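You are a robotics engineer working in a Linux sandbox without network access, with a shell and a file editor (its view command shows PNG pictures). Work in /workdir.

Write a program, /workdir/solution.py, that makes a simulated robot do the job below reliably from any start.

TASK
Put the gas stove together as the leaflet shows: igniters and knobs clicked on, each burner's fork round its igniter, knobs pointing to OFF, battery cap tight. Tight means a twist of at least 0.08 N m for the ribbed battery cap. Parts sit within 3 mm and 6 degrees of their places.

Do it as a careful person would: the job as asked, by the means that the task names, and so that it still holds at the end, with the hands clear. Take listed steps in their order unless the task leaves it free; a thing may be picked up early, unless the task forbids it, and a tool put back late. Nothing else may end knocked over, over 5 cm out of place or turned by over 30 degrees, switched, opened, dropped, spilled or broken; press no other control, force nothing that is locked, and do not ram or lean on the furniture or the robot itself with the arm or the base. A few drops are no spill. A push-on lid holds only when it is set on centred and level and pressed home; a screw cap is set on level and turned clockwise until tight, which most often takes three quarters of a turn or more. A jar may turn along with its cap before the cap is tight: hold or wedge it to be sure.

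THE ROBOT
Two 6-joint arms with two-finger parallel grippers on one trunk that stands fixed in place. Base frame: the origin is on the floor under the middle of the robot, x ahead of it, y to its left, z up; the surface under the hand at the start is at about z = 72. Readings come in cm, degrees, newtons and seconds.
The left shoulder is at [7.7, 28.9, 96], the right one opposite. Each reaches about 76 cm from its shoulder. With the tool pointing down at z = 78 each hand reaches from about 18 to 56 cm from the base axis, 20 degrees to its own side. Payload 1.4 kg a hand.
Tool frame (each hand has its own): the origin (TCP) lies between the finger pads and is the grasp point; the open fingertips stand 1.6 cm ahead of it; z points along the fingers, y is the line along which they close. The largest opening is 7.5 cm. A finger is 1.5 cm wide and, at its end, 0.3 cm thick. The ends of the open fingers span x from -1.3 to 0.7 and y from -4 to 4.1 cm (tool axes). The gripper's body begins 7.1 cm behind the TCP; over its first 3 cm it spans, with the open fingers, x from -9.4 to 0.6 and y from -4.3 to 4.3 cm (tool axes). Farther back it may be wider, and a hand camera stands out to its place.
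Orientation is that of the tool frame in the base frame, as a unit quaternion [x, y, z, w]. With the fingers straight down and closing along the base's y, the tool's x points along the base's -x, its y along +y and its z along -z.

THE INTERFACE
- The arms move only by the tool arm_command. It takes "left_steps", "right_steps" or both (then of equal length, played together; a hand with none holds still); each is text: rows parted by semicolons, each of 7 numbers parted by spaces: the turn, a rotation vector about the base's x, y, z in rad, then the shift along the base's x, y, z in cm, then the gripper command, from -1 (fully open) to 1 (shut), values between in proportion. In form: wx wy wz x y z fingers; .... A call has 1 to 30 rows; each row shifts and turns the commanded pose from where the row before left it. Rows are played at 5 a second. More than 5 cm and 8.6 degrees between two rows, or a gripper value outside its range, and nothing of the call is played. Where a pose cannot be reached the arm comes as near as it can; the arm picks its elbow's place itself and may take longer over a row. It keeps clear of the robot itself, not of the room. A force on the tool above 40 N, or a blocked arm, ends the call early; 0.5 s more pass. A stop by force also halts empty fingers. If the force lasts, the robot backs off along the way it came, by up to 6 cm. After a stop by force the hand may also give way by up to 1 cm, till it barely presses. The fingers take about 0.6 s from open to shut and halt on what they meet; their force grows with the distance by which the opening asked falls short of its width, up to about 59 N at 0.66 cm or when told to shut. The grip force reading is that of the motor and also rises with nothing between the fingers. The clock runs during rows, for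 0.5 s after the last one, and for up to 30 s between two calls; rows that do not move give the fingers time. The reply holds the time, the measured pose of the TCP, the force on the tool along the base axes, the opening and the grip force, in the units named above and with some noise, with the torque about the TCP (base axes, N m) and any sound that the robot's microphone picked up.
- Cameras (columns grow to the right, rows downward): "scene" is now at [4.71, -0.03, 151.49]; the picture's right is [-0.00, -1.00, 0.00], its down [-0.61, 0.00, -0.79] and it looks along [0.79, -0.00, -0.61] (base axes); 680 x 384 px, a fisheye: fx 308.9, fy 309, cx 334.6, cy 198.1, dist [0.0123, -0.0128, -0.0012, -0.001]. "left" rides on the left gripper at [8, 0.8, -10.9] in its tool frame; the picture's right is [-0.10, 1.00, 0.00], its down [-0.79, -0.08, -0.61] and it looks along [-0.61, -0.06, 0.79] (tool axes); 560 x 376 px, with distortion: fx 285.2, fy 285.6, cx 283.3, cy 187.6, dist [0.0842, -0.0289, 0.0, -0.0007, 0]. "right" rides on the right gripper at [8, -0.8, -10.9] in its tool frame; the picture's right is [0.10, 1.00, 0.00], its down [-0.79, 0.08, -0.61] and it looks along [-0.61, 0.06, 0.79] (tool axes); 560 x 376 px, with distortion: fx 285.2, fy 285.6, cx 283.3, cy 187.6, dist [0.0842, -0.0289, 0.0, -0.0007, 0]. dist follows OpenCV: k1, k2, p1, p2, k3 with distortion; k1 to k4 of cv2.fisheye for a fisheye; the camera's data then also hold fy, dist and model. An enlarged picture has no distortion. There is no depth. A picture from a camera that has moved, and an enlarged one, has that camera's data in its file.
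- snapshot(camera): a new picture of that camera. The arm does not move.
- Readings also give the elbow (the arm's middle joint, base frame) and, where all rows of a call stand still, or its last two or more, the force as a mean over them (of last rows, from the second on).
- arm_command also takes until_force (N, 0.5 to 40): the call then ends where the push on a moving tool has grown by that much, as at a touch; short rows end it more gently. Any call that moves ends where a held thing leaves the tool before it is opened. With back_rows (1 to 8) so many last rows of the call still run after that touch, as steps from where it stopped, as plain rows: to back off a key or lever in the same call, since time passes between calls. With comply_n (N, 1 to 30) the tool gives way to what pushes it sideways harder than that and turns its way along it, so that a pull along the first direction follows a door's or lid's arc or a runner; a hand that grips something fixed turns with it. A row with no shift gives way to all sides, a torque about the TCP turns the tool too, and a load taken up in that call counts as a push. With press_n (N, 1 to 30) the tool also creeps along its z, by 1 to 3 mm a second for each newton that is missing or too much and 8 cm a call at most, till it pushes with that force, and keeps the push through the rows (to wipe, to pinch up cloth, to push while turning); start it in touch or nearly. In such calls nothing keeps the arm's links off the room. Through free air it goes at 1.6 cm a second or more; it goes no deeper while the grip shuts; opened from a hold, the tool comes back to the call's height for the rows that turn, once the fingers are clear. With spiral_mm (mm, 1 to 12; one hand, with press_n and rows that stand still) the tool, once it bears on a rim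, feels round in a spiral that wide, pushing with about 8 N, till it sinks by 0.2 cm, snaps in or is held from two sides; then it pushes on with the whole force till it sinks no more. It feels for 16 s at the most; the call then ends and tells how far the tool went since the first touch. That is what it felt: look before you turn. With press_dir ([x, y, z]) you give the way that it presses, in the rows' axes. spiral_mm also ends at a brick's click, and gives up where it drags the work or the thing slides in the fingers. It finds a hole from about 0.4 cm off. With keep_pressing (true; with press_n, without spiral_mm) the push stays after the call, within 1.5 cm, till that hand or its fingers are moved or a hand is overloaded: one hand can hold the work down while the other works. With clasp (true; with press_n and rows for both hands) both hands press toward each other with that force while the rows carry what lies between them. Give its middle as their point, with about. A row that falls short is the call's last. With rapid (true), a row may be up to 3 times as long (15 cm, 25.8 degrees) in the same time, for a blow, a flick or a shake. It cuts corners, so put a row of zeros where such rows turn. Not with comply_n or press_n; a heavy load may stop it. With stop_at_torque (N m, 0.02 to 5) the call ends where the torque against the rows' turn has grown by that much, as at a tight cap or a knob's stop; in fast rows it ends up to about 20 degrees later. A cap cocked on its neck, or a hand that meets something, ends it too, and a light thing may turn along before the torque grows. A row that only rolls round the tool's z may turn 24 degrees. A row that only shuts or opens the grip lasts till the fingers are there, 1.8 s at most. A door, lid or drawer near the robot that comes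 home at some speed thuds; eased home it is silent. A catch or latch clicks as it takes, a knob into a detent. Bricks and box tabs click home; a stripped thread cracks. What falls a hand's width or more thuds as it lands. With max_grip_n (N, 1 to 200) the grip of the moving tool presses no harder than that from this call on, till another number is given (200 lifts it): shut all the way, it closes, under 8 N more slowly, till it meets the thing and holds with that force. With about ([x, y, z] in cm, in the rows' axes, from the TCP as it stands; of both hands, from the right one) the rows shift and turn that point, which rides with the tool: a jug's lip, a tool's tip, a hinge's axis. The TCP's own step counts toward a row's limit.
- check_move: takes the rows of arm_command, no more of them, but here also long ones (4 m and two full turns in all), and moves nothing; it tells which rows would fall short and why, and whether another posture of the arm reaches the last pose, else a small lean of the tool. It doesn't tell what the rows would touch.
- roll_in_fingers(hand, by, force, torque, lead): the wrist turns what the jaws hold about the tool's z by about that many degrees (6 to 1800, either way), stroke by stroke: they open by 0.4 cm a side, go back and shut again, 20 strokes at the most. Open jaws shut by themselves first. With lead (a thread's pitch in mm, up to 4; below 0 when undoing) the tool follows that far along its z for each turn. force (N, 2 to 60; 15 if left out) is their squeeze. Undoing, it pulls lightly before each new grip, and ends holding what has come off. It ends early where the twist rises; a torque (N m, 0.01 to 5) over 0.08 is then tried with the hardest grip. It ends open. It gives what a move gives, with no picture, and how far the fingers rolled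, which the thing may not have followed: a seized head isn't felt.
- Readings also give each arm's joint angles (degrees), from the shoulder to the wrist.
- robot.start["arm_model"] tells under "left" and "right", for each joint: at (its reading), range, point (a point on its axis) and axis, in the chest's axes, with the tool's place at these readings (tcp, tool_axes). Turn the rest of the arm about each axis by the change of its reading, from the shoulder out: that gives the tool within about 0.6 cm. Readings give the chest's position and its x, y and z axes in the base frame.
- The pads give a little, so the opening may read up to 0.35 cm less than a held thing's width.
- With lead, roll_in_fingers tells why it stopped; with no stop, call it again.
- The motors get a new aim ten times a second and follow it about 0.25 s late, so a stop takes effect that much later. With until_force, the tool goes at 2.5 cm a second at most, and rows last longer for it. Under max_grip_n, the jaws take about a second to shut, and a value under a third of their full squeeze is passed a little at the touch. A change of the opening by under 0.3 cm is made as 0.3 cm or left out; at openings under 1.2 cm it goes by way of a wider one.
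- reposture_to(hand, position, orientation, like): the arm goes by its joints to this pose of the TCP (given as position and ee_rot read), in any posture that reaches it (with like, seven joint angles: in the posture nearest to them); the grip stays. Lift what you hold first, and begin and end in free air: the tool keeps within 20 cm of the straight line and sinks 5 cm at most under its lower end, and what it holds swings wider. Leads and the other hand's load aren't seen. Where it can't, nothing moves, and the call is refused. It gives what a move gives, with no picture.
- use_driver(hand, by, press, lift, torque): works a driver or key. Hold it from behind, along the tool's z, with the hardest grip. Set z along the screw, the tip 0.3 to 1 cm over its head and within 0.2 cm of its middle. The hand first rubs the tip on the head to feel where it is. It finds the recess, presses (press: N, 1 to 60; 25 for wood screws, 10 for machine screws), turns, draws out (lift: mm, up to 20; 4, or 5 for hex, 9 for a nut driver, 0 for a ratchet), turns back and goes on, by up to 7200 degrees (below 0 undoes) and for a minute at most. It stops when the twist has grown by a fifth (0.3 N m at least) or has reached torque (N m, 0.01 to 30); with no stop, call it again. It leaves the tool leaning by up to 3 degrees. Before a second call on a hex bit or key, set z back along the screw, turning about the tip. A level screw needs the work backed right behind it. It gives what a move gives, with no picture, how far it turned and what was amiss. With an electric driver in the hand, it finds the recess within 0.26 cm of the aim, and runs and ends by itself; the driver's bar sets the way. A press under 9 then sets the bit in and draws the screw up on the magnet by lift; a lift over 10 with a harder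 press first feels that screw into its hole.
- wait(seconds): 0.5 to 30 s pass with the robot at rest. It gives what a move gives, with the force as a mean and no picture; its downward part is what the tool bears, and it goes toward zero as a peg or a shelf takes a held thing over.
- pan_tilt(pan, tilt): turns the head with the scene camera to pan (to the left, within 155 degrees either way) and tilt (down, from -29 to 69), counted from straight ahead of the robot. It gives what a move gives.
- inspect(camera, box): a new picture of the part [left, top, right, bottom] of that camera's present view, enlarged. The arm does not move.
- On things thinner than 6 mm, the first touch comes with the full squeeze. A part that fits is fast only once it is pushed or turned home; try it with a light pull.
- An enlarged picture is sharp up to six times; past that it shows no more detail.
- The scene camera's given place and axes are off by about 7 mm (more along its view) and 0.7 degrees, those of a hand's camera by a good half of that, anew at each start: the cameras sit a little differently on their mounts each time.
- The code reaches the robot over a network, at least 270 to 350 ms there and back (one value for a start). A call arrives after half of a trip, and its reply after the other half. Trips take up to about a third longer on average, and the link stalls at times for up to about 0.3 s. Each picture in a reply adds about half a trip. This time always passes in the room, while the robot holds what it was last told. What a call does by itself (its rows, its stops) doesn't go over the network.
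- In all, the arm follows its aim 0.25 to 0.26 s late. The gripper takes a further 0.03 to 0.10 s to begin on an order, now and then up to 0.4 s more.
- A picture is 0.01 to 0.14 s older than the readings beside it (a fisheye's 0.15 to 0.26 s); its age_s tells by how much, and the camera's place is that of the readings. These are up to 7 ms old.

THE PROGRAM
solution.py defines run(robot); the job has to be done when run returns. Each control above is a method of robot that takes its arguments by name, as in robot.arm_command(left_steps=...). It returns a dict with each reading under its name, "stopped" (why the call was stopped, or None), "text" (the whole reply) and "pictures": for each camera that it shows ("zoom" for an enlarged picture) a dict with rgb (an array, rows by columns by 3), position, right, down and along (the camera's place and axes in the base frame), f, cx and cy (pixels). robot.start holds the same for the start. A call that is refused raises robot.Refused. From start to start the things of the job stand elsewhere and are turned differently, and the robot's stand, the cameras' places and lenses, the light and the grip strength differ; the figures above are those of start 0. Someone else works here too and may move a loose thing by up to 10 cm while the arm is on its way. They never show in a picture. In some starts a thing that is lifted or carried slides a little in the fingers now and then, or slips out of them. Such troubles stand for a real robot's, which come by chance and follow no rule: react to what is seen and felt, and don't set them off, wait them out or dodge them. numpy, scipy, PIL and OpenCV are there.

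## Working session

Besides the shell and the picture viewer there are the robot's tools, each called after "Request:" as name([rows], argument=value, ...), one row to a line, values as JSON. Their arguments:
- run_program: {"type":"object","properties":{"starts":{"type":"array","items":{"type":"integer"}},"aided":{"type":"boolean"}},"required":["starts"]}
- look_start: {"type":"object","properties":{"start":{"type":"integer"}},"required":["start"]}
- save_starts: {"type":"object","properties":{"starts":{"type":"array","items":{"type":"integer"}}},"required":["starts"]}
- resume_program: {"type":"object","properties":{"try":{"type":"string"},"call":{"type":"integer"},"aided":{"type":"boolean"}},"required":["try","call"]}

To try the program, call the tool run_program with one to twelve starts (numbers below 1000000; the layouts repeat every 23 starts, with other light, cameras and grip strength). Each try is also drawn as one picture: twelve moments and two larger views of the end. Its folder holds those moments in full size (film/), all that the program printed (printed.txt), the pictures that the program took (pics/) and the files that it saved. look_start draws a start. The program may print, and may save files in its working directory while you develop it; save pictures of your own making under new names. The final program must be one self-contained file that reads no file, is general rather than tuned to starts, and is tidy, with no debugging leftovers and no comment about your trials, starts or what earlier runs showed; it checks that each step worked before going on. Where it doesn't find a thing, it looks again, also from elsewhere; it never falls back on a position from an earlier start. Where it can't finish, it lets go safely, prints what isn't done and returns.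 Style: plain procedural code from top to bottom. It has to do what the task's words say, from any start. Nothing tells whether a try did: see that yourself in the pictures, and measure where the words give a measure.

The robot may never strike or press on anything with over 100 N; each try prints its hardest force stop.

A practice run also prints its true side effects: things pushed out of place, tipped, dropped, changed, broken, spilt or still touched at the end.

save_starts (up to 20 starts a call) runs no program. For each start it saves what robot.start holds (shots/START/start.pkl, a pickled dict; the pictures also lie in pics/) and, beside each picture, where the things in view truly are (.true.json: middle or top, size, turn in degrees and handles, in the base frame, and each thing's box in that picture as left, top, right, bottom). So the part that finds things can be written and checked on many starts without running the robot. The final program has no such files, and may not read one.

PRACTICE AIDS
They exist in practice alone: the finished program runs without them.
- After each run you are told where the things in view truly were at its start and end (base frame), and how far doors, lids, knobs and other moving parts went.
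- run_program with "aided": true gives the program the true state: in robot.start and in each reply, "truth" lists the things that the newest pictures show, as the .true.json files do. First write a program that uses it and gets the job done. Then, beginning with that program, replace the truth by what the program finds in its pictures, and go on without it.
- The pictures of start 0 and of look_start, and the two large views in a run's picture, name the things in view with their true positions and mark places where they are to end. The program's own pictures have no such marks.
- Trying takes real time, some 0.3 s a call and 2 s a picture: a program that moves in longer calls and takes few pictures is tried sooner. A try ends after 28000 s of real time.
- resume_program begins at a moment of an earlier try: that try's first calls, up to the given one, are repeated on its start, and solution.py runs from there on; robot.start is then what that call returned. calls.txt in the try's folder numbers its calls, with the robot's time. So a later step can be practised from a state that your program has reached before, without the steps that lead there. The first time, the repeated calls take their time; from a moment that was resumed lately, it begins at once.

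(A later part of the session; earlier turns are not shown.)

```bash
cd /workdir; cat src/z_run*; cat src/h_plan*
```

```text
# ---------------------------------------------------------------- the job

def steps():
    """The leaflet's steps in order: the part, and the side of the stove that it goes on."""
    sized = lambda part: [('large ' + part, -1), ('small ' + part, 1)]
    both = lambda part: [(part, -1), (part, 1)]
    return (both('igniter') + both('mixer tube') + both('drip ring') + sized('burner head') + sized('flame ring')
            + sized('burner cap') + both('bezel') + [('battery', 0)] + both('knob') + [('battery cap', 0)] + both('pan support'))


def look_again(job):
    """Find what has gone from its place: with the head, and then from elsewhere with the hands."""
    job['stale'] = False
    make_room(job)
    survey(job)
    search_by_hand(job)


def back_off(job, arm):
    """Rise clear after a setback. A flat part that has slipped out is first looked for where it was taken."""
    held = arm['held']
    if held and not holds(arm, held):
        held['thing']['last'] = np.r_[held_pose(arm)[:2, 3], TABLE]
        job['fallen' if held['kind'] in TOPPLING else 'things'].append(held['thing'])
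        job['stale'] |= held['kind'] in TOPPLING
        arm['held'] = None
    rise_clear(arm)


def fit_part(job, kind, side):
    """Bring a part to its seat, by way of other places if need be, and try again after a setback.
    Tells whether it sits there."""
    plan, detours, searches = None, 0, 0
    for _ in range(14):
        try:
            holding = plan and plan['arm']['held']
            if job['stale'] or not (holding or candidates(job, kind)):
                searches += 1
                if searches > 3:
                    break
                look_again(job)
            if not holding:
                plan = None
                plan = next_move(job, kind, job['stove'] @ seat_of(kind, side), detours)
                if not come_over(job, plan):
                    continue
                if 'pull' in plan:
                    drag(job, plan)
                    detours += 1
                    continue
                take(job, plan)
            if 'rake' in plan and not plan['arm']['raked']:
                rake_in(job, plan['arm'])
            if plan['fetch']:
                set_down(job, plan['arm'], job['stove'] @ plan['end'])
                detours += 1
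                checkpoint(job, 'fetched')  # dev
                continue
            DEV['seat'] = plan['end']  # dev
            seated = put(job, plan['arm'], plan['end'])
            job['seated'] += [(kind, plan['end'])] * int(seated)
            return seated
        except Setback as trouble:
            print(f'Setback: {trouble}')
            note('SETBACK', trouble, level=0)  # dev
            if plan:
                keep('setback', hand_picture(plan['arm']), [])  # dev
                back_off(job, plan['arm'])
            if DEV['n'] > 1100: break  # dev
    return False


def begin(job):
    """Find the stove and the parts, and calibrate both arms."""
    make_room(job)
    survey(job)
    for arm in job['arms'].values():
        calibrate(job, arm)
    search_by_hand(job)
    job['outline'] = outline_of(job)


def stand_down(job):
    """Put down whatever is still held, and take the hands clear."""
    for arm in job['arms'].values():
        for _ in range(3):
            try:
                if arm['held']:
                    set_down(job, arm, arm['held']['thing']['pose'])
                park(arm)
                break
            except Setback as trouble:
                print(f'Setback: {trouble}')
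                back_off(job, arm)


def run(robot):
    robot = Proxy(robot)  # dev
    unsure = set(SIDE)
    job = dict(robot=robot, arms={name: new_arm(robot, name, unsure) for name in SIDE}, stove=None, things=[],
               seated=[], lost=list(ON_TABLE), fallen=[], slots=list(IN_RACK), stale=False)
    if RESUME: job = restore(robot)  # dev
    try:
        begin(job)
        for kind, side in steps():
            if not wanted_step(job, kind, side): continue  # dev
            if not fit_part(job, kind, side):
                break
    except (Setback, robot.Refused) as trouble:
        print(f'Stopped: {trouble}')
    checkpoint(job, 'end')  # dev
    stand_down(job)
    for kind, side in steps()[len(job['seated']):]:
        print(f"Not done: the {kind} {('in the middle', 'on the right', 'on the left')[side]}")
# ---------------------------------------------------------------- choosing grasps

PAD, NIBS = np.array([-.1, 0, 1.05]), np.array([(.6, 0, 1.6), (-.86, 0, 1.5)])
TILTS = [*range(0, 46, 5), 48, 51, 54, 56, 58, 60, -6, -12, -17, -23, -30]
EASY, BLOCKED, STROKE = 80, 200, 6.
GRIPPER = np.array([*product((-9.4, -6, -2.7, .6), (-4.3, 0, 4.3), (-7.1, -10)), *product((-7.4, -1.4), (-3, 3), (-13, -16, -19))])


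def grasp(kind, part, yaw, tilt, side=1):
    """The tool's pose in a part's frame. A drip ring is pinched across its sloping flange, from one side."""
    R = tool_rotation(yaw, tilt)
    if kind == 'drip ring':
        R = turn(UP * yaw) @ turn((-52 * side, 0, 0)) @ tool_rotation(0, 0)
        return frame(turn(UP * yaw) @ (0, 6.5 * side, 1.34) - R @ PAD, R)
    back = 3.4 if kind == 'pan support' else 0
    return frame((*(turn(UP * yaw) @ (-back, 0, 0) - R @ PAD)[:2], part['tip'] - (NIBS @ R[2]).min()), R)


def backed(kind, T, distance):
    """A pose of the tool, drawn back the way it comes to a part of this kind."""
    return T @ frame(-UP * distance) if kind == 'drip ring' else raised(T, distance)


def hovering(kind, part, T):
    return backed(kind, T, SHAPES[kind]['height'] - part['tip'] + 2.2)


def grasp_yaws(kind, part, radial):
    """The directions, in a part's frame, from which it can be taken by an arm that comes from the radial one."""
    if kind == 'drip ring':
        return np.arange(0, 360, 10)
    fixed = {'knob': (90, 270), 'pan support': (45, 135, 225, 315)} if part['tip'] else {}
    return [yaw for yaw in fixed.get(kind, radial + np.arange(-60, 61, 10))
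            if abs(wrap(yaw - radial)) < 110 and not (kind.endswith('head') and abs(wrap(yaw, 180)) < 40)]


def axis_yaw(T):
    """The direction in which a fallen part's top points."""
    return np.degrees(np.arctan2(T[1, 2], T[0, 2]))


def obstacles(job, skip=None):
    """What the gripper must keep clear of, as boxes with round corners: pose, half sizes, radius, height."""
    stove = job['stove']
    found = [(stove, (20, 12.6), .4, TOP), (stove @ frame((22, 6.5, 0)), (1.2, 0), .5, 3.5)]
    found += [(stove @ frame((x, PANEL_Y, 0)), (0, 0), 1., TOP + 1.9) for x in (-BURNER_X, 0, BURNER_X)]
    placed = [(kind, stove @ seat) for kind, seat in job['seated']]
    for kind, T in placed + [(thing['kind'], thing['pose']) for thing in job['things'] if thing is not skip]:
        r, h = SHAPES[kind]['radius'], SHAPES[kind]['height']
        if fallen(T):
            found.append((upright(apply(T, UP * h / 2) - UP * r, axis_yaw(T)), (length(T[:2, 2]) * h / 2, 0), r, 2 * r))
        else:
            found.append((T, (12.5, 2), 0, h) if kind == 'rack' else (T, (0, 0), r, h))
    return found


def clearance(boxes, points):
    """For each point, its distance from the nearest box; below zero within one."""
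    gaps = [np.full(len(points), 99.)]
    for T, half, radius, height in boxes:
        local = apply(inverse(T), points)
        out, above = np.abs(local[:, :2]) - half, local[:, 2] - height
        beside = length(np.maximum(out, 0)) + np.minimum(out.max(1), 0) - radius
        gaps.append(np.hypot(np.maximum(beside, 0), np.maximum(above, 0)) + np.minimum(np.maximum(beside, above), 0))
    return np.min(gaps, 0)


@lru_cache
def finger_points(opening, tips):
    """Points all over the outer faces of the fingers."""
    corners = np.array([(-.86, .32, 1.5), (.48, .32, 1.58), (.48, .8, -1.1), (-4.4, 1.9, -2.5), (.48, 1.65, -3),
                        (-9.4, 2.5, -6.8), (.6, 2.5, -8)])[0 if tips else 2:] + (0, opening / 2, 0)
    points = np.vstack([np.linspace(a, b, 6) for k, a in enumerate(corners) for b in corners[k + 1:k + 5]])
    return np.vstack([points, points * (1, -1, 1)])


def posture_cost(arm, T, fingers, ground, boxes, margin):
    """How awkward a pose of the tool is: the wrist's swing, an arm with less than the margin to spare,
    and nearness to things other than the ground."""
    q, spare = angles_for(arm, T)
    if spare < margin - 1.2 or not feasible(arm, q):
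        return np.inf
    camera = apply(T, [arm['mount'][:3, 3], arm['mount'][:3, 3] + (-1, 0, -2.5)])
    higher = [box for box in boxes if box[0][2, 3] + box[3] > ground + .1]
    gap = min(clearance(boxes, camera).min() - 1.9, camera[:, 2].min() - TABLE - 1.3, clearance(higher, apply(T, fingers)).min(),
              apply(T, fingers[fingers[:, 2] < -4])[:, 2].min() - ground)
    strain = abs(q[4] - 90) / 2 + abs(q[5]) / 12 + 30 * max(margin - spare, 0) + max(q[2] - 140, 0) + max(abs(q[3]) - 62, 0)
    return strain + 25 * max(1 - gap, 0) ** 2 + BLOCKED * (gap < .15)


def end_yaws(kind, free, yaw, radial):
    """The turns about its axis that a part may have at its goal. The fingers must miss the sockets round a well."""
    if kind == 'drip ring':
        return [quarter + aside - yaw for quarter in range(0, 360, 90) for aside in (-20, -10, 0, 10, 20)]
    return radial - yaw + np.arange(-60, 61, 10) if free else np.arange(0, 360, SHAPES[kind]['period'])


def picks(arm, thing, part, boxes, tilt, side=1):
    """The grips on a thing at this tilt, cheapest first: the cost, the yaw and the tool's pose in the thing's frame."""
    kind, pose = thing['kind'], thing['pose']
    fingers, found = finger_points(min(part['width'] + part['play'], 7.5), True), []
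    for yaw in grasp_yaws(kind, part, heading(arm, pose[:3, 3]) - yaw_of(pose)):
        G = grasp(kind, part, yaw, tilt, side)
        cramped = not feasible(arm, backward(arm['side'], hovering(kind, part, pose @ G))[0])
        found.append((abs(tilt) + posture_cost(arm, pose @ G, fingers, pose[2, 3], boxes, 2) + 40 * cramped, yaw, G))
    return sorted(found, key=lambda pick: pick[0])


def plan_move(job, thing, part, goals, wish=None):
    """The cheapest way to take a thing to one of the goals, with its last pose in the stove's frame.
    With a wish, the goals are only places on the way, where the thing is to come as near to that pose as it can."""
    kind, period = thing['kind'], SHAPES[thing['kind']]['period']
    best, boxes, fetch = dict(cost=np.inf), obstacles(job, thing), wish is not None
    shut = finger_points(part['width'] + 1, fetch)
    ways = [(0, 1), (0, -1)] if kind == 'drip ring' else [(tilt, 1) for tilt in TILTS if tilt <= part['steep']]
    for tilt, side in ways:
        for arm in ready_arms(job) if abs(tilt) < best['cost'] else ():
            for cost, yaw, G in picks(arm, thing, part, boxes, tilt, side)[:None if period else 1]:
                ends = [goal @ upright((0, 0, 0), extra) for goal in goals if cost < best['cost']
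                        for extra in end_yaws(kind, fetch or not period, yaw, heading(arm, goal[:3, 3]) - yaw_of(goal))]
                for end in ends:
                    total = cost + (shortfall(end, wish, period) if fetch else 0)
                    if total < best['cost']:
                        total += posture_cost(arm, raised(end @ G, part['stop']), shut, end[2, 3], boxes,
                                              4 if kind == 'battery cap' and not fetch else 2.2)
                    if total < best['cost']:
                        best = dict(cost=total, thing=thing, part=part, arm=arm, grasp=G, fetch=fetch,
                                    end=inverse(job['stove']) @ end)
    return best


def shortfall(T, wish, period):
    return length(T[:3, 3] - wish[:3, 3]) / 2 + (abs(wrap(yaw_of(T) - yaw_of(wish), period)) * .7 if period else 0)


def free_places(job, thing, near, shun=None):
    """Some places to stand a thing on: on the stove's panel, and on the table within the outline of the first layout."""
    shape, boxes = SHAPES[thing['kind']], obstacles(job, thing)
    radius = max(shape['radius'], shape['height'] / 2 * fallen(thing['pose']))
    grid = table_grid(job['stove'][:3, 3], 60, 2.)
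    grid = grid[clearance(boxes, grid) > radius + (4 if radius < 4 else 1.5)]
    grid = grid[[depth_within(job, point) > radius for point in grid]]
    grid = grid[length(grid - shun) > radius + 18] if shun is not None else grid
    places = []
    for point in grid[np.argsort(length(grid - near))]:
        if len(places) < 4 and all(length(point - place) > 6 for place in places):
            places.append(point)
    panel = apply(job['stove'], [(x, -9.5, TOP) for x in (-16.3, -4.7, 4.7, 16.3)])
    places += list(panel[clearance(boxes[1:], panel) > radius + .8]) if radius < 3 and shun is None else []
    return [upright(place) for place in places]


def too_far(job, thing, margin):
    """Whether no grip on a small thing leaves the arm that much to spare, even with no loose thing in the way."""
    small = SHAPES[thing['kind']]['radius'] < 3 and thing['kind'] in FETCHING
    if not small or fallen(thing['pose']) or remoteness(job, thing['pose'][:3, 3]) < 64:
        return False
    part, boxes = FETCHING[thing['kind']], obstacles(dict(job, things=[]))
    return not any(cost < BLOCKED and can_reach(arm, thing['pose'] @ G, margin) for tilt in TILTS if tilt >= 30
                   for arm in ready_arms(job) for cost, _, G in picks(arm, thing, part, boxes, tilt))


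def remoteness(job, point):
    """How far a place is from the nearer shoulder; one behind the stove counts as farther."""
    x, y, _ = apply(inverse(job['stove']), point)
    return length(np.abs(point[:2]) - (6, 30)) + 1.5 * max(26 - abs(x), 0) * (y > 12)


def drag_way(job, thing, arm, boxes, slope, swing, aside, roll):
    """A way to pull a thing nearer with a sloping hook laid over its top: the rod that the hand holds, or else a finger.
    The hand is swung from its arm's heading and rolled onto its side; the pull goes aside from the hand's line."""
    shape, T = SHAPES[thing['kind']], thing['pose']
    hook, radius, beyond, opening = frame((-.2, 0, 1.55)), .4, .6, 0
    if arm['held']:
        rod = arm['held']['in_hand']
        hook, radius, beyond, opening = frame(rod[:3, 3], turn((0, np.degrees(np.arcsin(-rod[0, 2])), 0))), .7, 1.3, 1.4
    ground = lowest(thing['kind'], T)
    top = np.r_[apply(T, UP * shape['height'] / 2)[:2], ground + shape['height']]
    ahead = heading(arm, top) + swing
    pull, R = turn(UP * (ahead + aside)) @ (-1, 0, 0), tool_rotation(ahead, 90 - slope) @ turn(UP * roll)
    normal = pull - UP * np.cos(np.radians(aside)) / np.tan(np.radians(slope))
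    normal /= length(normal)
    touch = top + pull * ((apply(T, shape['points']) - top) @ normal).min() / (pull @ normal)
    tip = touch - normal * (radius + .15) - pull * abs(aside) / 160 + R[:, 2] * beyond
    start = frame(tip, R) @ inverse(hook)
    spare, gain = backward(arm['side'], start)[1], remoteness(job, top) - remoteness(job, top + pull * STROKE)
    if spare < -.5 or gain < 2:
        return dict(cost=np.inf)
    end = frame(pull * STROKE + UP * (ground + radius + .9 - tip[2])) @ start
    room = clearance(boxes, top - UP * shape['height'] + np.outer((.3, .65, 1), pull * STROKE)).min() - shape['radius']
    cost = 90 - 1.5 * slope + abs(aside) / 3 - 5 * gain + 15 * max(2.5 - room, 0) + BLOCKED * (room < .3)
    cost += abs(abs(roll) - 90) * (not arm['held']) + 12 * max(3 - spare, 0)
    cost += sum(posture_cost(arm, pose, np.vstack([finger_points(opening, True), GRIPPER]), TABLE, boxes, 1.5) for pose in (start, end))
    return dict(cost=cost, thing=thing, arm=arm, hook=hook, pull=pull * STROKE, grasp=inverse(T) @ start, low=radius + .9,
                dev=np.round((slope, swing, aside, roll, room, angles_for(arm, start)[1]), 1),  # dev
                part=handling(0, shape['height'] - .8, play=0), fetch=True)


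def plan_drag(job, thing, arm):
    """The easiest such way, drawn at random and narrowed in rounds. A hand on its side reaches farther than for a grip."""
    random, boxes, low, high = np.random.default_rng(0), obstacles(job, thing), np.array([30, -32, -72, -48]), (50, 32, 72, 48)
    way = lambda x: drag_way(job, thing, arm, boxes, *x[:3], x[3] + np.copysign(60, x[3]))
    tries = random.uniform(low, high, (2500, 4))
    for scale in (.08, .05, .03, 0):
        best = np.array(sorted(tries, key=lambda x: way(x)['cost'])[:20])
        tries = np.vstack([best, np.clip(np.repeat(best, 12, 0) + random.normal(size=(240, 4)) * scale * (high - low), low, high)])
    return way(best[0])


def plan_fetch(job, thing, goal):
    return plan_move(job, thing, FETCHING[thing['kind']], free_places(job, thing, goal[:3, 3]), goal)


def far_things(job, arm):
    return [thing for thing in job['things'] if thing['pose'][1, 3] * arm['side'] > 0 and too_far(job, thing, 2.5)]


def plan_raking(job, battery, goal):
    """A way to take the battery for an arm that has far things to pull nearer with it. The battery then goes to its goal,
    or else to a free place, as it must if the other arm needs it too."""
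    job = dict(job, arms={arm['name']: arm for arm in ready_arms(job) if not arm['raked'] and far_things(job, arm)})
    plan = plan_move(job, battery, HANDLING['battery'], [goal])
    if len(job['arms']) > 1 or plan['cost'] > EASY:
        plan = plan_move(job, battery, HANDLING['battery'], free_places(job, battery, goal[:3, 3]), goal)
    return dict(plan, rake=True)


def fallen_picks(job, kind, T, boxes, tilts, steep=180):
    """The grips on a fallen part, by its sides or its ends, that leave the tool at most so steep once the part stands.
    Cheapest first: the cost, the arm, the handling and the tool's pose in the part's frame."""
    height, part, ground, found = SHAPES[kind]['height'], HANDLING[kind], lowest(kind, T), []
    for arm, tilt, yaw in product(ready_arms(job), tilts, range(0, 360, 30)):
        R = tool_rotation(axis_yaw(T) + yaw, tilt)
        sides, ends = abs(R[:, 1] @ T[:3, 2]) < .1, abs(R[:, 1] @ T[:3, 2]) > .98
        if (sides or ends) and lean_of(inverse(T) @ frame(R=R)) > 178 - steep:
            hand = frame(apply(T, UP * (height / 2 if ends else min(part['tip'] + 1.4, height - .9))) - R @ PAD, R)
            hand = raised(hand, max(ground - apply(hand, NIBS)[:, 2].min(), 0))
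            grip = dict(part, width=height if ends else part['width'], play=1.8)
            cost = posture_cost(arm, hand, finger_points(grip['width'] + grip['play'], True), ground + .3, boxes, 2)
            cramped = not feasible(arm, backward(arm['side'], hovering(kind, part, hand))[0])
            found.append((cost + abs(tilt) / 4 + 25 * ends + 40 * cramped, arm, grip, inverse(T) @ hand))
    return sorted(found, key=lambda pick: pick[0])


def best_end(kind, pick, goals, boxes):
    """Of the goals (each a cost, a pose and the tool's greatest tilt), the cheapest for this grip: cost, goal, exact pose."""
    _, arm, part, G = pick
    fingers, best = finger_points(part['width'] + 1, False), (np.inf, None, None)
    for extra, goal, steep in goals:
        radial = heading(arm, goal[:3, 3]) - yaw_of(goal) - yaw_of(G @ upright((0, 0, 0), 90))
        for yaw in [-axis_yaw(G)] if fallen(goal) else radial + np.arange(15, 166, 15):
            end = goal @ upright((0, 0, 0), yaw)
            if extra < best[0] and lean_of(G) > 178 - steep:
                cost = extra + posture_cost(arm, end @ G, fingers, lowest(kind, end), boxes, 2.2)
                best = min(best, (cost, goal, end), key=lambda item: item[0])
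    return best


def plan_righting(job, thing, goal):
    """The cheapest way to stand a fallen part up on a free place, or in its seat if it cannot stand by itself;
    or else to lay it down so that this can be done from there."""
    kind, boxes, best = thing['kind'], obstacles(job, thing), dict(cost=np.inf)
    places = free_places(job, thing, goal[:3, 3]) + free_places(job, thing, thing['pose'][:3, 3])[:4]
    stands = [(0, place, 60) for place in places] if 0 in TOPPLING[kind] else [(0, goal, 55)]
    lays, endings, roomy = [], {}, [(T, half, radius + 1, height) for T, half, radius, height in boxes]
    for lay in [place @ resting(kind, 90, yaw) for place in places for yaw in range(0, 360, 30)]:
        costs = [np.inf]
        for pick in fallen_picks(job, kind, lay, roomy, (-40, -35, 55), 60):
            way = pick[1]['name'], round(lean_of(pick[3]))
            endings[way] = endings[way] if way in endings else best_end(kind, pick, stands, boxes)[0]
            costs.append(pick[0] + endings[way])
        lays.append((60 + min(costs) / 2 + 8 * (lay[2, 3] - TABLE), lay, 180))
    goals = stands + sorted(lays, key=lambda lay: lay[0])
    for pick in fallen_picks(job, kind, thing['pose'], boxes, range(-40, 61, 5)):
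        cost, place, end = best_end(kind, pick, [goal for goal in goals if pick[0] + goal[0] < best['cost']], boxes)
        if pick[0] + cost < best['cost']:
            best = dict(cost=pick[0] + cost, thing=thing, part=pick[2], arm=pick[1], grasp=pick[3], fetch=place is not goal,
                        end=inverse(job['stove']) @ end)
    return best


def candidates(job, kind):
    return [thing for thing in job['things'] if thing['kind'] == kind]


def next_move(job, kind, goal, detours):
    """Take the nearest such part to the goal if that is easy, or if there have been enough detours;
    else bring it nearer or turn it; else clear away what hinders both."""
    if not candidates(job, kind):
        raise Setback(f'no {kind} is to be seen')
    thing = min(candidates(job, kind), key=lambda thing: length(thing['pose'][:3, 3] - goal[:3, 3]))
    if kind == 'battery' and not fallen(thing['pose']):
        plan = plan_raking(job, thing, goal)
        if plan['cost'] < BLOCKED:
            return plan
    down = fallen(thing['pose'])
    far = remoteness(job, thing['pose'][:3, 3]) > 60 if down else too_far(job, thing, 1.7)
    good = np.inf if detours > 3 and not down else BLOCKED if detours > 1 or down else EASY

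    def options(job):
        direct = plan_righting(job, thing, goal) if down else plan_move(job, thing, HANDLING[kind], [goal])
        if direct['cost'] < good or kind not in FETCHING:
            return direct
        plans = [plan_drag(job, thing, arm) for arm in ready_arms(job) if far] + ([] if down else [plan_fetch(job, thing, goal)])
        return next((plan for plan in plans if plan['cost'] < BLOCKED), direct)

    plan = options(job)
    for other in sorted(job['things'], key=lambda other: length(other['pose'][:3, 3] - thing['pose'][:3, 3]))[1:5]:
        if plan['cost'] >= BLOCKED and other['kind'] in FETCHING and detours < 4:
            if options(dict(job, things=[kept for kept in job['things'] if kept is not other]))['cost'] < BLOCKED:
                wish = upright(other['pose'][:3, 3], yaw_of(job['stove']))
                places = free_places(job, other, wish[:3, 3], thing['pose'][:3, 3])
                plan = min(plan, plan_move(job, other, FETCHING[other['kind']], places, wish), key=lambda plan: plan['cost'])
    if plan['cost'] == np.inf:
        lose(job, thing)
        raise Setback(f"the {thing['kind']} is out of reach")
    note('plan', plan['thing']['kind'], plan['fetch'], plan['cost'], plan['arm']['name'], 180 - lean_of(plan['grasp']))  # dev
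    return plan
```

```bash
cd /workdir; cat src/a_base* src/c_parts* src/f_arm*
```

```text
"""Assemble the gas stove in the order of its leaflet. Lengths are in cm and angles in degrees."""
from functools import lru_cache
from itertools import product

import cv2
import numpy as np
from scipy.spatial.transform import Rotation

UP = np.array([0., 0., 1.])
TABLE = 72.
SIDE = {'left': 1, 'right': -1}


class Setback(Exception):
    """A step did not go as it should."""


# ---------------------------------------------------------------- frames

def turn(vector):
    return Rotation.from_rotvec(np.radians(vector)).as_matrix()


def turn_of(R):
    return np.degrees(Rotation.from_matrix(R).as_rotvec())


def frame(position=(0, 0, 0), R=np.eye(3)):
    T = np.eye(4)
    T[:3, :3], T[:3, 3] = R, position
    return T


def upright(position, yaw=0.):
    return frame(position, turn(UP * yaw))


def raised(T, rise):
    return frame(UP * rise) @ T


def inverse(T):
    return frame(-T[:3, :3].T @ T[:3, 3], T[:3, :3].T)


def apply(T, points):
    return np.asarray(points, float) @ T[:3, :3].T + T[:3, 3]


def twist(x, pivot=np.zeros(3)):
    """The motion that turns by x[:3] about the pivot and shifts by x[3:]."""
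    R = turn(x[:3])
    return frame(pivot - R @ pivot + x[3:], R)


def twist_of(T, pivot=np.zeros(3)):
    return np.r_[turn_of(T[:3, :3]), apply(T, pivot) - pivot]


def yaw_of(T):
    return np.degrees(np.arctan2(T[1, 0], T[0, 0]))


def lean_of(T):
    return np.degrees(np.arccos(np.clip(T[2, 2], -1, 1)))


def fallen(T):
    return lean_of(T) > 30


def wrap(angle, period=360):
    return (angle + period / 2) % period - period / 2


def length(vector):
    return np.linalg.norm(vector, axis=-1)


def spread(*deviations):
    return np.diag(np.square(np.array(deviations, float)))


def centred(*items):
    return [(0, 0, *item) for item in items]


def box(a0, a1, z0, z1):
    return [(a0, z0), (a1, z0), (a1, z1), (a0, z1)]


def path(corners, side=0):
    return [(start, end, side) for start, end in zip(corners, corners[1:])]


def plate_edges(outline, half, yaw):
    lines = [line for y in (half, -half) for line in path([(a, y, z) for a, z in outline])]
    lines += [((a, -half, z), (a, half, z), 0) for a, z in outline[1:-1]]
    return [(turn(UP * yaw) @ start, turn(UP * yaw) @ end, side) for start, end, side in lines]


# The stove's frame: x to its right, y to its back, the origin on the table under its middle.
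TOP, BURNER_X, BURNER_Y, PANEL_Y, FOOT = 6.2, 10., 3.72, -8.088, 5.55
IGNITER_Y = {-1: BURNER_Y - 3.76, 1: BURNER_Y - 3.165}


def stove_shape():
    rings = [(0, PANEL_Y, 1.035, TOP, 1), (0, PANEL_Y, 1.035, TOP + .74, -1)]
    walls = [(0, PANEL_Y, 1.035, TOP + .1, TOP + .64)]
    for side in (-1, 1):
        x, y = side * BURNER_X, BURNER_Y
        rings += [(x, y, 5.966, TOP, 0), (x, y, 5.966, 3.2, -1), (x, y, 1.613, 5.155, 0), (x, y, .955, 5.005, 0),
                  (x, IGNITER_Y[side], .807, 4.765, 0), (x, IGNITER_Y[side], .34, 4.665, 0),
                  (x, PANEL_Y, 1.455, TOP + .71, -1)]
        walls.append((x, PANEL_Y, .3, TOP + .9, TOP + 1.6))
        for foot in [(x + a, y + b, .778) for a in (-FOOT, FOOT) for b in (-FOOT, FOOT)]:
            rings += [(*foot, TOP, 1), (*foot, TOP + .455, -1)]
            walls.append((*foot, TOP + .05, TOP + .4))
    rim = path([(20.39, -12, 6.1), (20.39, 12, 6.1)], -1) + path([(19, 13, 6.1), (-19, 13, 6.1)], -1)
    rim += path([(-20.39, 12, 6.1), (-20.39, -12, 6.1)], -1)
    well = [(0, 0), (9.2, 0), (9.2, TOP), (5.97, TOP), (5.97, 3.2), (1.61, 3.2), (1.61, 5.15), (1.1, 5.15), (1.1, 3), (0, 3)]
    return make_shape('light', 23, TOP, well, [(box(-20.4, 20.4, 0, TOP), 5, 0, -8)], rings, walls, rim, 360,
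                      ((-BURNER_X, BURNER_Y), (BURNER_X, BURNER_Y)))


def head_shape(r):
    tip, fork = -1.36 - r, []
    for a, b in ((.625, 1.085), (-.625, -1.085)):
        fork += path([(a, .1 - r, 2.3), (a, tip, 2.3), (a, tip, 1.58), (b, tip, 1.58), (b, tip, 2.3), (b, .3 - r, 2.3)])
        fork += path([(a, tip, 2.3), (b, tip, 2.3)])
    profile = [(.93, 0), (1.5, 0), (1.5, 1.5), (r, 1.5), (r, 2.3), (r - .78, 2.3), (r - .78, 2.68), (r - .88, 2.8),
               (r - 1.165, 2.8), (r - 1.165, 2.3), (.93, 2.3)]
    rings = centred((r, 2.3, 0), (r, 1.5, 1), (1.5, 0, 1), (r - 1.165, 2.8, 0), (.93, 2.3, 0), (r - .78, 2.3, 1))
    return make_shape('light', r, 2.8, profile, [(box(r - .3, -tip, 1.58, 2.3), .23, -90, y) for y in (.855, -.855)],
                      rings, centred((r, 1.5, 2.3), (1.5, 0, 1.5)), fork, 360)


def flame_ring_shape(r):
    return make_shape('brass', r, 1.3, box(r - .57, r, 0, 1.3), walls=centred((r, 0, 1.26)),
                      rings=centred((r - .04, 1.3, -1), (r, 1.26, 1), (r, 0, 1), (r - .56, 1.3, 1), (r - .57, 0, -1)))


def cap_shape(r):
    return make_shape('black', r, 1.5, [(0, 0), (r - .9, 0), (r - .9, .5), (r, .5), (r, 1.25), (0, 1.5)],
                      rings=centred((r, 1.25, 0), (r, .5, 0)), walls=centred((r, .5, 1.25)))


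def knob_shape():
    fin = [(-1.59, .92), (-1.59, 2.6), (1.59, 2.6), (1.59, .92)]
    pointer = path([(.17, -1.5, 2.61), (.17, -.14, 2.61), (-.17, -.14, 2.61), (-.17, -1.5, 2.61)], None)
    pointer += [((x, -1.62, 1.2), (x, -1.62, 2.45), None) for x in (.17, -.17)]
    return make_shape('black', 1.785, 2.6, box(0, 1.785, 0, .92), [(box(-1.59, 1.59, .5, 2.6), .45, 90, 0)],
                      centred((1.785, 0, 0), (1.785, .92, 0)), centred((1.785, 0, .92)),
                      plate_edges(fin, .45, 90) + pointer, 360)


def support_shape():
    prong = [(8.24, 2.38), (8.24, 4.9), (2.22, 4.9), (2.22, 4.07), (7.21, 4.07), (7.21, 2.38)]
    yaws = (45, 135, 225, 315)
    plates = [(outline, half, yaw, 0) for yaw in yaws for outline, half in ((prong, .284), (box(7.52, 8.18, 0, 2), .33))]
    return make_shape('black', 8.27, 4.9, box(7.37, 8.274, 1.75, 2.38), plates,
                      centred(*[(r, z, 0) for r in (7.37, 8.274) for z in (1.75, 2.38)]),
                      [(x, y, .39, .3, 1.75) for x in (-FOOT, FOOT) for y in (-FOOT, FOOT)],
                      [line for yaw in yaws for line in plate_edges(prong, .284, yaw)], 90)


def fingers_shape(opening):
    outline = [(-4.32, .167, -2.54), (-.84, 0, 1.48), (.47, 0, 1.56), (.47, .29, 1.56), (.47, .77, -1.1), (.47, 1.59, -3.04)]
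    return make_shape('light', 1, 0, lines=[line for side in (1, -1) for line in
                                            path([(x, side * (opening / 2 + y), z) for x, y, z in outline])])


RACK_CORNERS = [(-12.5, -2), (12.5, -2), (12.5, 2), (-12.5, 2), (-12.5, -2)]
SHAPES = {
    'stove': stove_shape(),
    'rack': make_shape('brass', 11, 2, plates=[(box(-12.5, 12.5, 0, 2), 2, 0, 0)], period=180,
                       lines=path([(*c, 1.97) for c in RACK_CORNERS]) + path([(*c, 0) for c in RACK_CORNERS], 1)),
    'igniter': make_shape('light', .5, 4.8, [(0, 0), (.3, 0), (.3, 1.03), (.5, 1.03), (.5, 3.9), (.3, 4.3), (.1, 4.3),
                                             (.1, 4.8), (0, 4.8)],
                          rings=centred((.17, .03, 1), (.518, 1.03, 1), (.3, 4.345, 0), (.1, 4.83, -1)),
                          walls=centred((.3, .25, 1.03), (.518, 1.03, 3.9), (.1, 4.4, 4.8))),
    'mixer tube': make_shape('brass', .9, 4, box(.66, .9, 0, 4), walls=centred((.9, .1, 3.9)),
                             rings=centred((.88, 3.97, -1), (.66, 4, 0), (.9, .1, 1))),
    'battery': make_shape('brass', .7, 5, box(0, .7, 0, 4.85), walls=centred((.7, 0, 4.85)),
                          rings=centred((.7, 4.85, 0), (.7, 3.2, 0), (.7, 0, 1))),
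    'drip ring': make_shape('light', 6.8, 1.8, [(4.58, 0), (5.9, 0), (5.9, 1.1), (6.8, 1.1), (6.8, 1.8), (6.48, 1.8), (4.58, .3)],
                            rings=centred((4.58, 0, -1), (4.58, .29, 0), (5.68, 1.15, -1), (6.79, 1.8, 0), (6.79, 1.09, 1))),
    'large burner head': head_shape(2.893), 'small burner head': head_shape(2.293),
    'large flame ring': flame_ring_shape(2.846), 'small flame ring': flame_ring_shape(2.246),
    'large burner cap': cap_shape(2.925), 'small burner cap': cap_shape(2.325),
    'bezel': make_shape('light', 2.3, .8, [(1.51, 0), (2.28, 0), (2.28, .72), (2.2, .8), (1.59, .8), (1.51, .72)],
                        rings=centred((2.2, .8, 0), (2.28, .72, 1), (2.28, 0, 1), (1.59, .8, 0), (1.51, .72, -1), (1.51, 0, -1))),
    'knob': knob_shape(),
    'battery cap': make_shape('black', 1.5, 2.6, [(0, 0), (1.5, 0), (1.5, 2.14), (1.31, 2.6), (0, 2.6)],
                              rings=centred((1.5, 0, 0), (1.5, 2.14, 0), (1.31, 2.6, 0), (1.15, 0, None)),
                              walls=centred((1.5, 0, 2.14))),
    'pan support': support_shape(),
}
ON_TABLE = ['rack', 'battery cap', *2 * ['drip ring', 'bezel', 'knob', 'pan support'],
            *[size + part for size in ('large ', 'small ') for part in ('burner head', 'flame ring', 'burner cap')]]
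IN_RACK = [('mixer tube', (-10, 0, .6)), ('igniter', (-5, 0, 1)), ('battery', (0, 0, .6)), ('igniter', (5, 0, 1)),
           ('mixer tube', (10, 0, .6))]
# How far the battery cap turns on its thread.
THREAD = 1080
# The leans at which the parts that can fall over come to rest.
TOPPLING = {'igniter': (90,), 'mixer tube': (0, 90), 'battery': (0, 90), 'battery cap': (0, 90, 180)}
# Convex pieces of a finger: x, z, and how far its inner and outer faces lie from the jaw's plane.
FINGER_PIECES = [[(-.86, 1.5, 0, .32), (.48, 1.58, 0, .32), (.48, -1.1, 0, .8), (-4.4, -2.5, .1, 1.9), (.48, -3, 0, 1.65)],
                 [(-4.4, -2.5, .1, 1.9), (.48, -3, 0, 1.65), (-9.9, -4, 0, 2.9), (-9.9, -8, 0, 2.9), (.6, -8, 0, 2.6)],
                 [(x, z, -4, .6) for x in (-9.4, .6) for z in (-6.3, -9)]]


def handling(width, tip, rims=(), hover=1., weight=.3, grip=25, push=0, aim=.07, stop=0., steep=60, play=2.2, rests=False):
    """How a part is handled. tip: the fingertips' height over its bottom; rims: how high over its seat it meets a rim,
    and how low it must then get; hover: how high it must be to clear what it goes over; push: the force for a click;
    aim: the miss allowed; stop: how high over its seat it is let go; steep: the tool's greatest tilt;
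    play: how much wider the fingers open; rests: whether the fingertips come to rest on something before they shut."""
    return dict(width=width, tip=tip, rims=rims, hover=hover, weight=weight, grip=grip, push=push, aim=aim, stop=stop,
                steep=steep, play=play, rests=rests or not tip)


HANDLING = {
    'igniter': handling(1., 1.9, [(.97, .55)], 3., .05, 45, 16, .05),
    'mixer tube': handling(1.8, 2.3, [(1.95, 1.5)], 3.8, .15),
    'drip ring': handling(.8, .5, [(1.1, .9)], 4.8, 1.8, 200, aim=.1, stop=.6, steep=0, play=1.1),
    'large burner head': handling(5.79, 0, [(2.05, 1.6)], 3.9, .8),
    'small burner head': handling(4.59, 0, [(2.05, 1.6)], 3.9, .5),
    'large flame ring': handling(5.69, 0, [(.5, .25)], 2.4, .7),
    'small flame ring': handling(4.49, 0, [(.5, .25)], 2.4, .5),
    'large burner cap': handling(5.85, 0, [(.5, .75)], 2.4, .7, stop=.3),
    'small burner cap': handling(4.65, 0, [(.5, .75)], 2.4, .5, stop=.3),
    'bezel': handling(4.56, 0, [(.71, .35)], 2.9, .1),
    'battery': handling(1.4, 3.4, [(3.75, 3.3)], 5.6, .25, 45, stop=.7),
    'knob': handling(1., 1.13, [(.8, .46)], 2.7, .15, 45, 16, steep=30, play=1.4, rests=True),
    'battery cap': handling(3., 1., [(2., 1.6), (.65, .95)], 3.8, .1, 15, stop=.65, steep=35),
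    'pan support': handling(.57, 3.8, [(.45, .23)], 3., 4.4, 200, aim=.1),
}
# How parts are gripped that are only brought nearer.
FETCHING = {kind: part for kind, part in HANDLING.items() if not part['tip'] or kind == 'pan support'}
FETCHING.update({'knob': handling(3.57, 0, weight=.15, play=1.6), 'battery cap': handling(3., 1., weight=.1)})


def seat_of(kind, side):
    """Where a part belongs in the stove's frame, on its left (side -1) or right (side 1)."""
    x = side * BURNER_X
    places = {'igniter': (x, IGNITER_Y.get(side), 3.8), 'tube': (x, BURNER_Y, 3.2), 'drip ring': (x, BURNER_Y, 5.1),
              'head': (x, BURNER_Y, 5.16), 'flame ring': (x, BURNER_Y, 7.46), 'burner cap': (x, BURNER_Y, 8.26),
              'bezel': (x, PANEL_Y, TOP), 'knob': (x, PANEL_Y, 7.1), 'battery': (0, PANEL_Y, 3.19),
              'battery cap': (0, PANEL_Y, TOP), 'support': (x, BURNER_Y, TOP)}
    return next(frame(place) for name, place in places.items() if kind.endswith(name))
# ---------------------------------------------------------------- arms

UPPER_ARM, FOREARM, WRIST_LINK, ELBOW_BEND = 26.4, 25.225, 7.4, 13.77
WRIST = np.array([-4.4, 0, -16.63])
LOWEST, HIGHEST = np.array([-148, -88, 16, -84, 2, -118]), np.array([173, 118, 175, 84, 178, 118])
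PARKED = np.array([-85., 0, 97, 82, 90, 0])
PLATFORM = np.array([16.3, 41.5, 83.5])
# Per joint: stiffness in N cm a radian, how far it trails a moving command, and how far it sags.
STIFFNESS = 100 * np.array([80, 80, 80, 13, 13, 13])
LAG, SAG = np.array([.4, 1.45, .8, 1., .8, .78]), np.array([0, .33, .15, 0, 0, 0])
SHOULDER = np.eye(6)[1]
# How a wrist joint answers a short pulse: the size at which it starts to move, and its share of the rest.
PULSE_START, PULSE_GAIN = np.array([1.35, 1.35, 1.1]), .4


def forward(side, q):
    """The tool's pose at these joint angles."""
    heading = turn(UP * -side * q[0])
    pitches = np.radians([q[1], q[1] + q[2] - ELBOW_BEND, q[1] + q[2] + q[3]])
    links = np.array([UPPER_ARM, FOREARM, WRIST_LINK])
    wrist = (6, 30 * side, 96) + heading @ (2 + links @ np.sin(pitches), 0, links @ np.cos(pitches))
    R = heading @ Rotation.from_euler('YXZ', [q[1] + q[2] + q[3], side * (90 - q[4]), -side * q[5]], True).as_matrix()
    return frame(wrist - R @ WRIST, R)


def backward(side, T):
    """The joint angles for a pose of the tool, and the length of arm left to spare."""
    wrist = apply(T, WRIST) - (6, 30 * side, 96)
    heading = np.degrees(np.arctan2(wrist[1], wrist[0]))
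    pitch, swing, roll = Rotation.from_matrix(turn(UP * -heading) @ T[:3, :3]).as_euler('YXZ', True)
    out = length(wrist[:2]) - 2 - WRIST_LINK * np.sin(np.radians(pitch))
    up = wrist[2] - WRIST_LINK * np.cos(np.radians(pitch))
    bend = np.arccos(np.clip((out ** 2 + up ** 2 - UPPER_ARM ** 2 - FOREARM ** 2) / (2 * UPPER_ARM * FOREARM), -1, 1))
    shoulder = np.degrees(np.arctan2(out, up) - np.arctan2(FOREARM * np.sin(bend), UPPER_ARM + FOREARM * np.cos(bend)))
    elbow = np.degrees(bend) + ELBOW_BEND
    q = np.array([-side * heading, shoulder, elbow, pitch % 360 - shoulder - elbow, 90 - side * swing, -side * roll])
    return q, UPPER_ARM + FOREARM - np.hypot(out, up)


def tool_pose(arm, q=None, errors=None):
    """Where the tool truly is at these readings, by the arm's calibrated errors."""
    q, errors = arm['q'] if q is None else q, arm['errors'] if errors is None else errors
    sag = errors[18:] * (np.sin(np.radians([q[1], q[1] + q[2], q[1] + q[2] + q[3]])) - (.8, .8, .4))
    T = forward(arm['side'], q + errors[6:12] + np.r_[0, sag, 0, 0])
    return twist(errors[:6], np.array([55., 0, TABLE])) @ T @ twist(errors[12:18])


def angles_for(arm, T):
    """The readings at which the tool truly has this pose, and the length of arm left to spare."""
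    read = T
    for _ in range(3):
        q, spare = backward(arm['side'], read)
        read = forward(arm['side'], q) @ inverse(tool_pose(arm, q)) @ T
    return backward(arm['side'], read)


def clear_of_body(T):
    """Whether the gripper and its camera keep the distance that the robot wants from its own platform and shoulders."""
    corners = [(x, y, z) for x in (-9.4, -4.4, .6) for y in (-6.5, 6.5) for z in (-4.6, -7.3, -10)]
    points = np.abs(apply(T, [(8, 0, -10.9), *corners]))
    gaps = length(np.maximum(points - PLATFORM, 0))
    return gaps[0] > 3.2 and gaps.min() > .7 and length(points[:, :2] - (6, 30)).min() > 9.6


def feasible(arm, q):
    """An arm that is folded tightly follows its commands badly, so that counts as a limit too."""
    return (q > LOWEST + 4).all() and (q < HIGHEST - 4).all() and q[2] < 154 and clear_of_body(forward(arm['side'], q))


def can_reach(arm, T, margin):
    q, spare = angles_for(arm, T)
    return spare > margin and feasible(arm, q)


def heading(arm, point):
    return np.degrees(np.arctan2(point[1] - 30 * arm['side'], point[0] - 6))


def jacobian(arm, q, point):
    """Turn and shift of a point of the tool for a degree of each joint."""
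    T = forward(arm['side'], q)
    return np.array([twist_of(forward(arm['side'], q + dq) @ inverse(T), apply(T, point)) for dq in .01 * np.eye(6)]).T * 100


def yielding(arm, q, force, point):
    """How far the commands must lie beyond the joints for this point of the tool to exert a force."""
    return np.degrees(np.degrees(jacobian(arm, q, point)[3:].T @ force) / STIFFNESS)


def take_readings(arm, reply):
    name = arm['name']
    T = frame(reply[name + '_position'], Rotation.from_quat(reply[name + '_ee_rot']).as_matrix())
    arm.update(read=T, q=backward(arm['side'], T)[0], width=reply[name + '_width'], stopped=reply.get('stopped'))
    if arm['held'] and 'snap' in str(reply.get('heard')):
        arm['held']['clicked'] = True
    arm.update(force=np.array(reply[name + '_wrist_force']), torque=np.array(reply[name + '_wrist_torque']))  # dev


def load_offset(arm, q):
    held = arm['held']
    return yielding(arm, q, UP * held['weight'], held['in_hand'][:3, 3]) - SAG if held else -SAG


def bearing(arm):
    """The command that keeps the arm and its load where they are."""
    return forward(arm['side'], arm['q'] + load_offset(arm, arm['q']))


def renew_aim(arm, shift=np.zeros(3)):
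    """Shift clear and give the arm a command that is known exactly, as it is not for either arm after a stop."""
    robot, name, shift = arm['robot'], arm['name'], shift + (bearing(arm) - arm['read'])[:3, 3]
    shift -= turn(UP * heading(arm, arm['read'][:3, 3]))[:, 0] * np.clip(1 - backward(arm['side'], frame(shift) @ arm['read'])[1], 0, 2)
    rows = [' '.join(f'{value:.4f}' for value in (0, 0, 0, *shift * share, arm['grip'])) for share in (0, 0, .25, .25, .25, .25)]
    take_readings(arm, robot.arm_command(**{name + '_steps': ';'.join(rows)}))
    T = bearing(arm)
    try:
        take_readings(arm, robot.reposture_to(hand=name, position=list(T[:3, 3]),
                                              orientation=list(Rotation.from_matrix(T[:3, :3]).as_quat())))
        arm['unsure'].discard(name)
    except robot.Refused as refusal:
        print(f'The {name} arm keeps its old command: {refusal}')
    arm.update(aim=T, aim_q=backward(arm['side'], T)[0])


def play(arm, commands, **options):
    """Command these joint angles, a row each, with rows in between where a step is too long."""
    rows = []
    for goal in commands:
        start, goal = arm['aim_q'], np.clip(goal, LOWEST, HIGHEST)
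        for count in range(1, 99):
            poses = [arm['aim']] + [forward(arm['side'], q) for q in np.linspace(start, goal, count + 1)[1:]]
            steps = np.array([twist_of(b @ inverse(a), a[:3, 3]) for a, b in zip(poses, poses[1:])])
            if length(steps[:, :3]).max() < 8.4 and length(steps[:, 3:]).max() < 4.8:
                break
        rows += [' '.join(f'{value:.6f}' for value in (*np.radians(step[:3]), *step[3:], arm['grip'])) for step in steps]
        arm.update(aim=poses[-1], aim_q=goal)
    for first in range(0, len(rows), 30):
        reply = arm['robot'].arm_command(**{arm['name'] + '_steps': ';'.join(rows[first:first + 30])}, **options)
        take_readings(arm, reply)
        if reply['stopped']:
            note('STOP', reply['stopped'])  # dev
            arm.update(aim=arm['read'], aim_q=arm['q'])
            arm['unsure'].update(SIDE)
            raise Setback(reply['stopped'])


def lead(change):
    """What a command must add to a change of the joints to make up for their friction."""
    return LAG * np.clip(change / .3, -1, 1)


def glide(arm, waypoints, speed=4., force=np.zeros(3), point=np.zeros(3), **options):
    """Move through these joint angles at about `speed` cm a row, against a force that grows on the way."""
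    path = [arm['q']]
    for goal in waypoints:
        a, b = forward(arm['side'], path[-1]), forward(arm['side'], goal)
        way = max(length(b[:3, 3] - a[:3, 3]), np.abs(goal - path[-1]).max() * .6)
        path += list(np.linspace(path[-1], goal, int(way / speed) + 2)[1:])
    leads = [lead(path[min(k + 3, len(path) - 1)] - path[max(k - 3, 0)]) for k in range(1, len(path))]
    push = yielding(arm, path[-1], force, point)
    commands = [q + leads[k] + load_offset(arm, q) + push * (k + 1) / len(leads) for k, q in enumerate(path[1:])]
    # An arm that rests far from its command counts as blocked, so under a heavy load the lead is taken off in time.
    far = length((forward(arm['side'], commands[-1]) - forward(arm['side'], path[-1]))[:3, 3]) > 6
    play(arm, commands + [commands[-1], commands[-1] - far * leads[-1]], **options)
    note('glide', arm['name'], reach_of(arm), leads[-1], arm['q'] - path[-1], level=4)  # dev


def straight(arm, T):
    """Joint angles along the straight line from where the tool is to a pose."""
    here = tool_pose(arm)
    change = twist_of(T @ inverse(here), here[:3, 3])
    count = int(max(length(change[3:]) / 3, length(change[:3]) / 8)) + 1
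    return [angles_for(arm, twist(change * (k + 1) / count, here[:3, 3]) @ here)[0] for k in range(count)]


def drawn_in(arm, T):
    """Joint angles for a pose, brought nearer if the arm would be almost straight, where it moves unsurely."""
    outward = turn(UP * heading(arm, T[:3, 3]))[:, 0]
    return angles_for(arm, frame(-outward * max(1.5 - angles_for(arm, T)[1], 0)) @ T)[0]


def level_way(arm, start, end):
    """Joint angles that swing the tool round the shoulder from one pose to another and keep its load level."""
    swing = lambda angle: twist(np.r_[0, 0, angle, 0, 0, 0], np.array([6., 30 * arm['side'], 0]))
    a, b = heading(arm, start[:3, 3]), heading(arm, end[:3, 3])
    first = swing(-a) @ start
    short = twist_of(swing(-b) @ end @ inverse(first), first[:3, 3])
    long = np.r_[short[:3] * (1 - 360 / (length(short[:3]) + 1e-6)), short[3:]]
    shares = np.linspace(0, 1, int(max(abs(b - a), length(short[:3]), 2 * length(short[3:])) / 12) + 2)
    ways = [[drawn_in(arm, swing(a + (b - a) * t) @ twist(change * t, first[:3, 3]) @ first) for t in shares]
            for change in ([short, long] if length(short[:3]) > 120 else [short])]
    return min(ways, key=lambda way: np.abs(np.diff(way, axis=0)).sum())[1:-1]


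def follow(arm, way):
    """Glide along a way and see that the arm arrives. Where it had to give way, its command is no longer known."""
    glide(arm, way)
    if np.abs(arm['q'] - way[-1]).max() > 4.5:
        note('ASTRAY', arm['q'] - way[-1], level=0)  # dev
        renew_aim(arm)
        glide(arm, way[-1:])
    if length((arm['read'] - forward(arm['side'], way[-1]))[:3, 3]) > 3:
        raise Setback(f"the {arm['name']} arm does not get where it is sent")


def travel(arm, T):
    """Go to a pose: straight up, across at a height that clears everything, and straight down."""
    if arm['name'] in arm['unsure']:
        renew_aim(arm)
    here = tool_pose(arm)
    level = TABLE + TOP + 8.5 + (max(arm['held']['depth'], 1.6) if arm['held'] else 1.6)
    if length(T[:2, 3] - here[:2, 3]) < 2.5 and length(turn_of(T[:3, :3] @ here[:3, :3].T)) < 12:
        return follow(arm, straight(arm, T))
    up, down = ([raised(pose, rise) for rise in np.arange(0, max(level - pose[2, 3], 0) + 2.5, 3)] for pose in (here, T))
    across = level_way(arm, up[-1], down[-1]) if arm['held'] else []
    follow(arm, [drawn_in(arm, pose) for pose in up[1:]] + across + [drawn_in(arm, pose) for pose in down[::-1]])


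def park(arm):
    if np.abs(arm['q'] - PARKED).max() > 10:
        if arm['name'] in arm['unsure']:
            renew_aim(arm)
        here = tool_pose(arm)
        way = [drawn_in(arm, raised(here, rise)) for rise in np.arange(3, TABLE + 20 - here[2, 3], 3)]
        follow(arm, way + [np.r_[(2 * arm['q'][0] + PARKED[0]) / 3, PARKED[1:]], PARKED])


def make_room(job, arm=None):
    """Park every arm but this one."""
    for other in job['arms'].values():
        if other is not arm:
            park(other)


def pulse(arm, change):
    """Shift the wrist's joints by less than their friction allows a steady command to: by one short push each."""
    q, sense = arm['q'], ((change < 0).astype(int), np.arange(3))
    rest = q + load_offset(arm, q)
    push = np.sign(change) * (arm['pulse'][sense] + np.abs(change) / PULSE_GAIN)
    play(arm, [rest, rest + np.r_[0, 0, 0, push * min(1, 8 / length(push))], rest])
    moved = (arm['q'] - q)[3:] + (np.sum((arm['q'] - q)[1:3]), 0, 0)
    short = (change - moved) * np.sign(change) / PULSE_GAIN
    arm['pulse'][sense] += np.clip(.6 * short + .15 * (np.abs(moved) < .06), -.6, .6) * (change != 0)
    arm['pulse'] = np.clip(arm['pulse'], PULSE_START - 1, PULSE_START + 1.2)
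    note('pulse', change, moved, level=3)  # dev
    return moved


def poise(arm, T, point):
    """Go to where the shoulder alone can lower a point of the tool to where the pose T has it."""
    q = angles_for(arm, T)[0]
    glide(arm, straight(arm, tool_pose(arm, q + SHOULDER * .9 / jacobian(arm, q, point)[5, 1])), 2)
    height = apply(tool_pose(arm), point)[2] - apply(T, point)[2]
    if height < .4:
        lower_by_shoulder(arm, height - .9, point, 0.)


def settle(arm, T, point, sideways, turning=99., along=None, pulses=9):
    """Aim a point of the tool, by pulses of the wrist, so that lowering the shoulder (or else a move along
    the given direction) brings it to where the pose T has it. Gives the miss that is left."""
    stuck = 0
    for _ in range(pulses):
        here, J = tool_pose(arm), jacobian(arm, arm['q'], point)
        miss = twist_of(T @ inverse(here), apply(here, point))
        way = J[:, 1] if along is None else np.r_[0, 0, 0, along]
        off = length(np.cross(miss[3:], way[3:])) / length(way[3:])
        first = 2 if abs(miss[2]) > turning else 3
        if off < sideways and first == 3 or stuck > 2:
            break
        change = np.zeros(3)
        change[:5 - first] = np.linalg.solve(np.c_[way, J[:, 3:8 - first]][first:], miss[first:])[1:]
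        change *= (np.abs(change) * length(J[3:, 3:].T) > .5 * sideways) | (first == 2)
        if not 0 < np.abs(change).max() < 12:
            break
        stuck = stuck + 1 if length(pulse(arm, change * min(1, 1.6 / np.abs(change).max()))) < .08 else 0
    note('settled', _, 'off', off, 'dz', miss[5], 'turn', miss[:3], level=2)  # dev
    return off


def lower_by_shoulder(arm, drop, point, force=1.5):
    """Lower a point of the tool while friction holds all other joints still. Gives how far it sank."""
    q, height = arm['q'], apply(tool_pose(arm), point)[2]
    change = SHOULDER * (np.sign(drop) * LAG[1] - drop / jacobian(arm, q, point)[5, 1]) + yielding(arm, q, -UP * force, point)
    play(arm, [q + load_offset(arm, q) + change * share for share in (.6, .85, 1, 1)])
    note('lower', drop, height - apply(tool_pose(arm), point)[2], force, reach_of(arm), level=3)  # dev
    return height - apply(tool_pose(arm), point)[2]


def touch_down(arm, drop, point):
    """Lower a point of the tool until it rests on what is expected about that far below."""
    for expected in (max(drop, 0), 0):
        if lower_by_shoulder(arm, expected + .55, point) < expected + .3:
            return


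def set_opening(arm, opening):
    arm['grip'] = round(float(np.clip(1 - opening / 3.75, -1, 1)), 4)


def open_to(arm, opening):
    """Open the fingers, with the arm left at rest where it is."""
    arm['held'] = None
    play(arm, [arm['q']])
    set_opening(arm, opening)
    play(arm, [arm['aim_q']] * 2)


def rise_clear(arm):
    """After a setback, take the hand up from where it is. Empty fingers open a little and draw back first."""
    if not arm['held']:
        set_opening(arm, max(arm['width'] + 1.2, 3.75 * (1 - arm['grip'])))
        renew_aim(arm, -2.5 * arm['read'][:3, 2])
    renew_aim(arm, UP * 4)


def squeeze(arm, force):
    arm['grip'] = 1
    play(arm, [arm['aim_q']], max_grip_n=force)
    play(arm, [arm['aim_q']] * 2)
```

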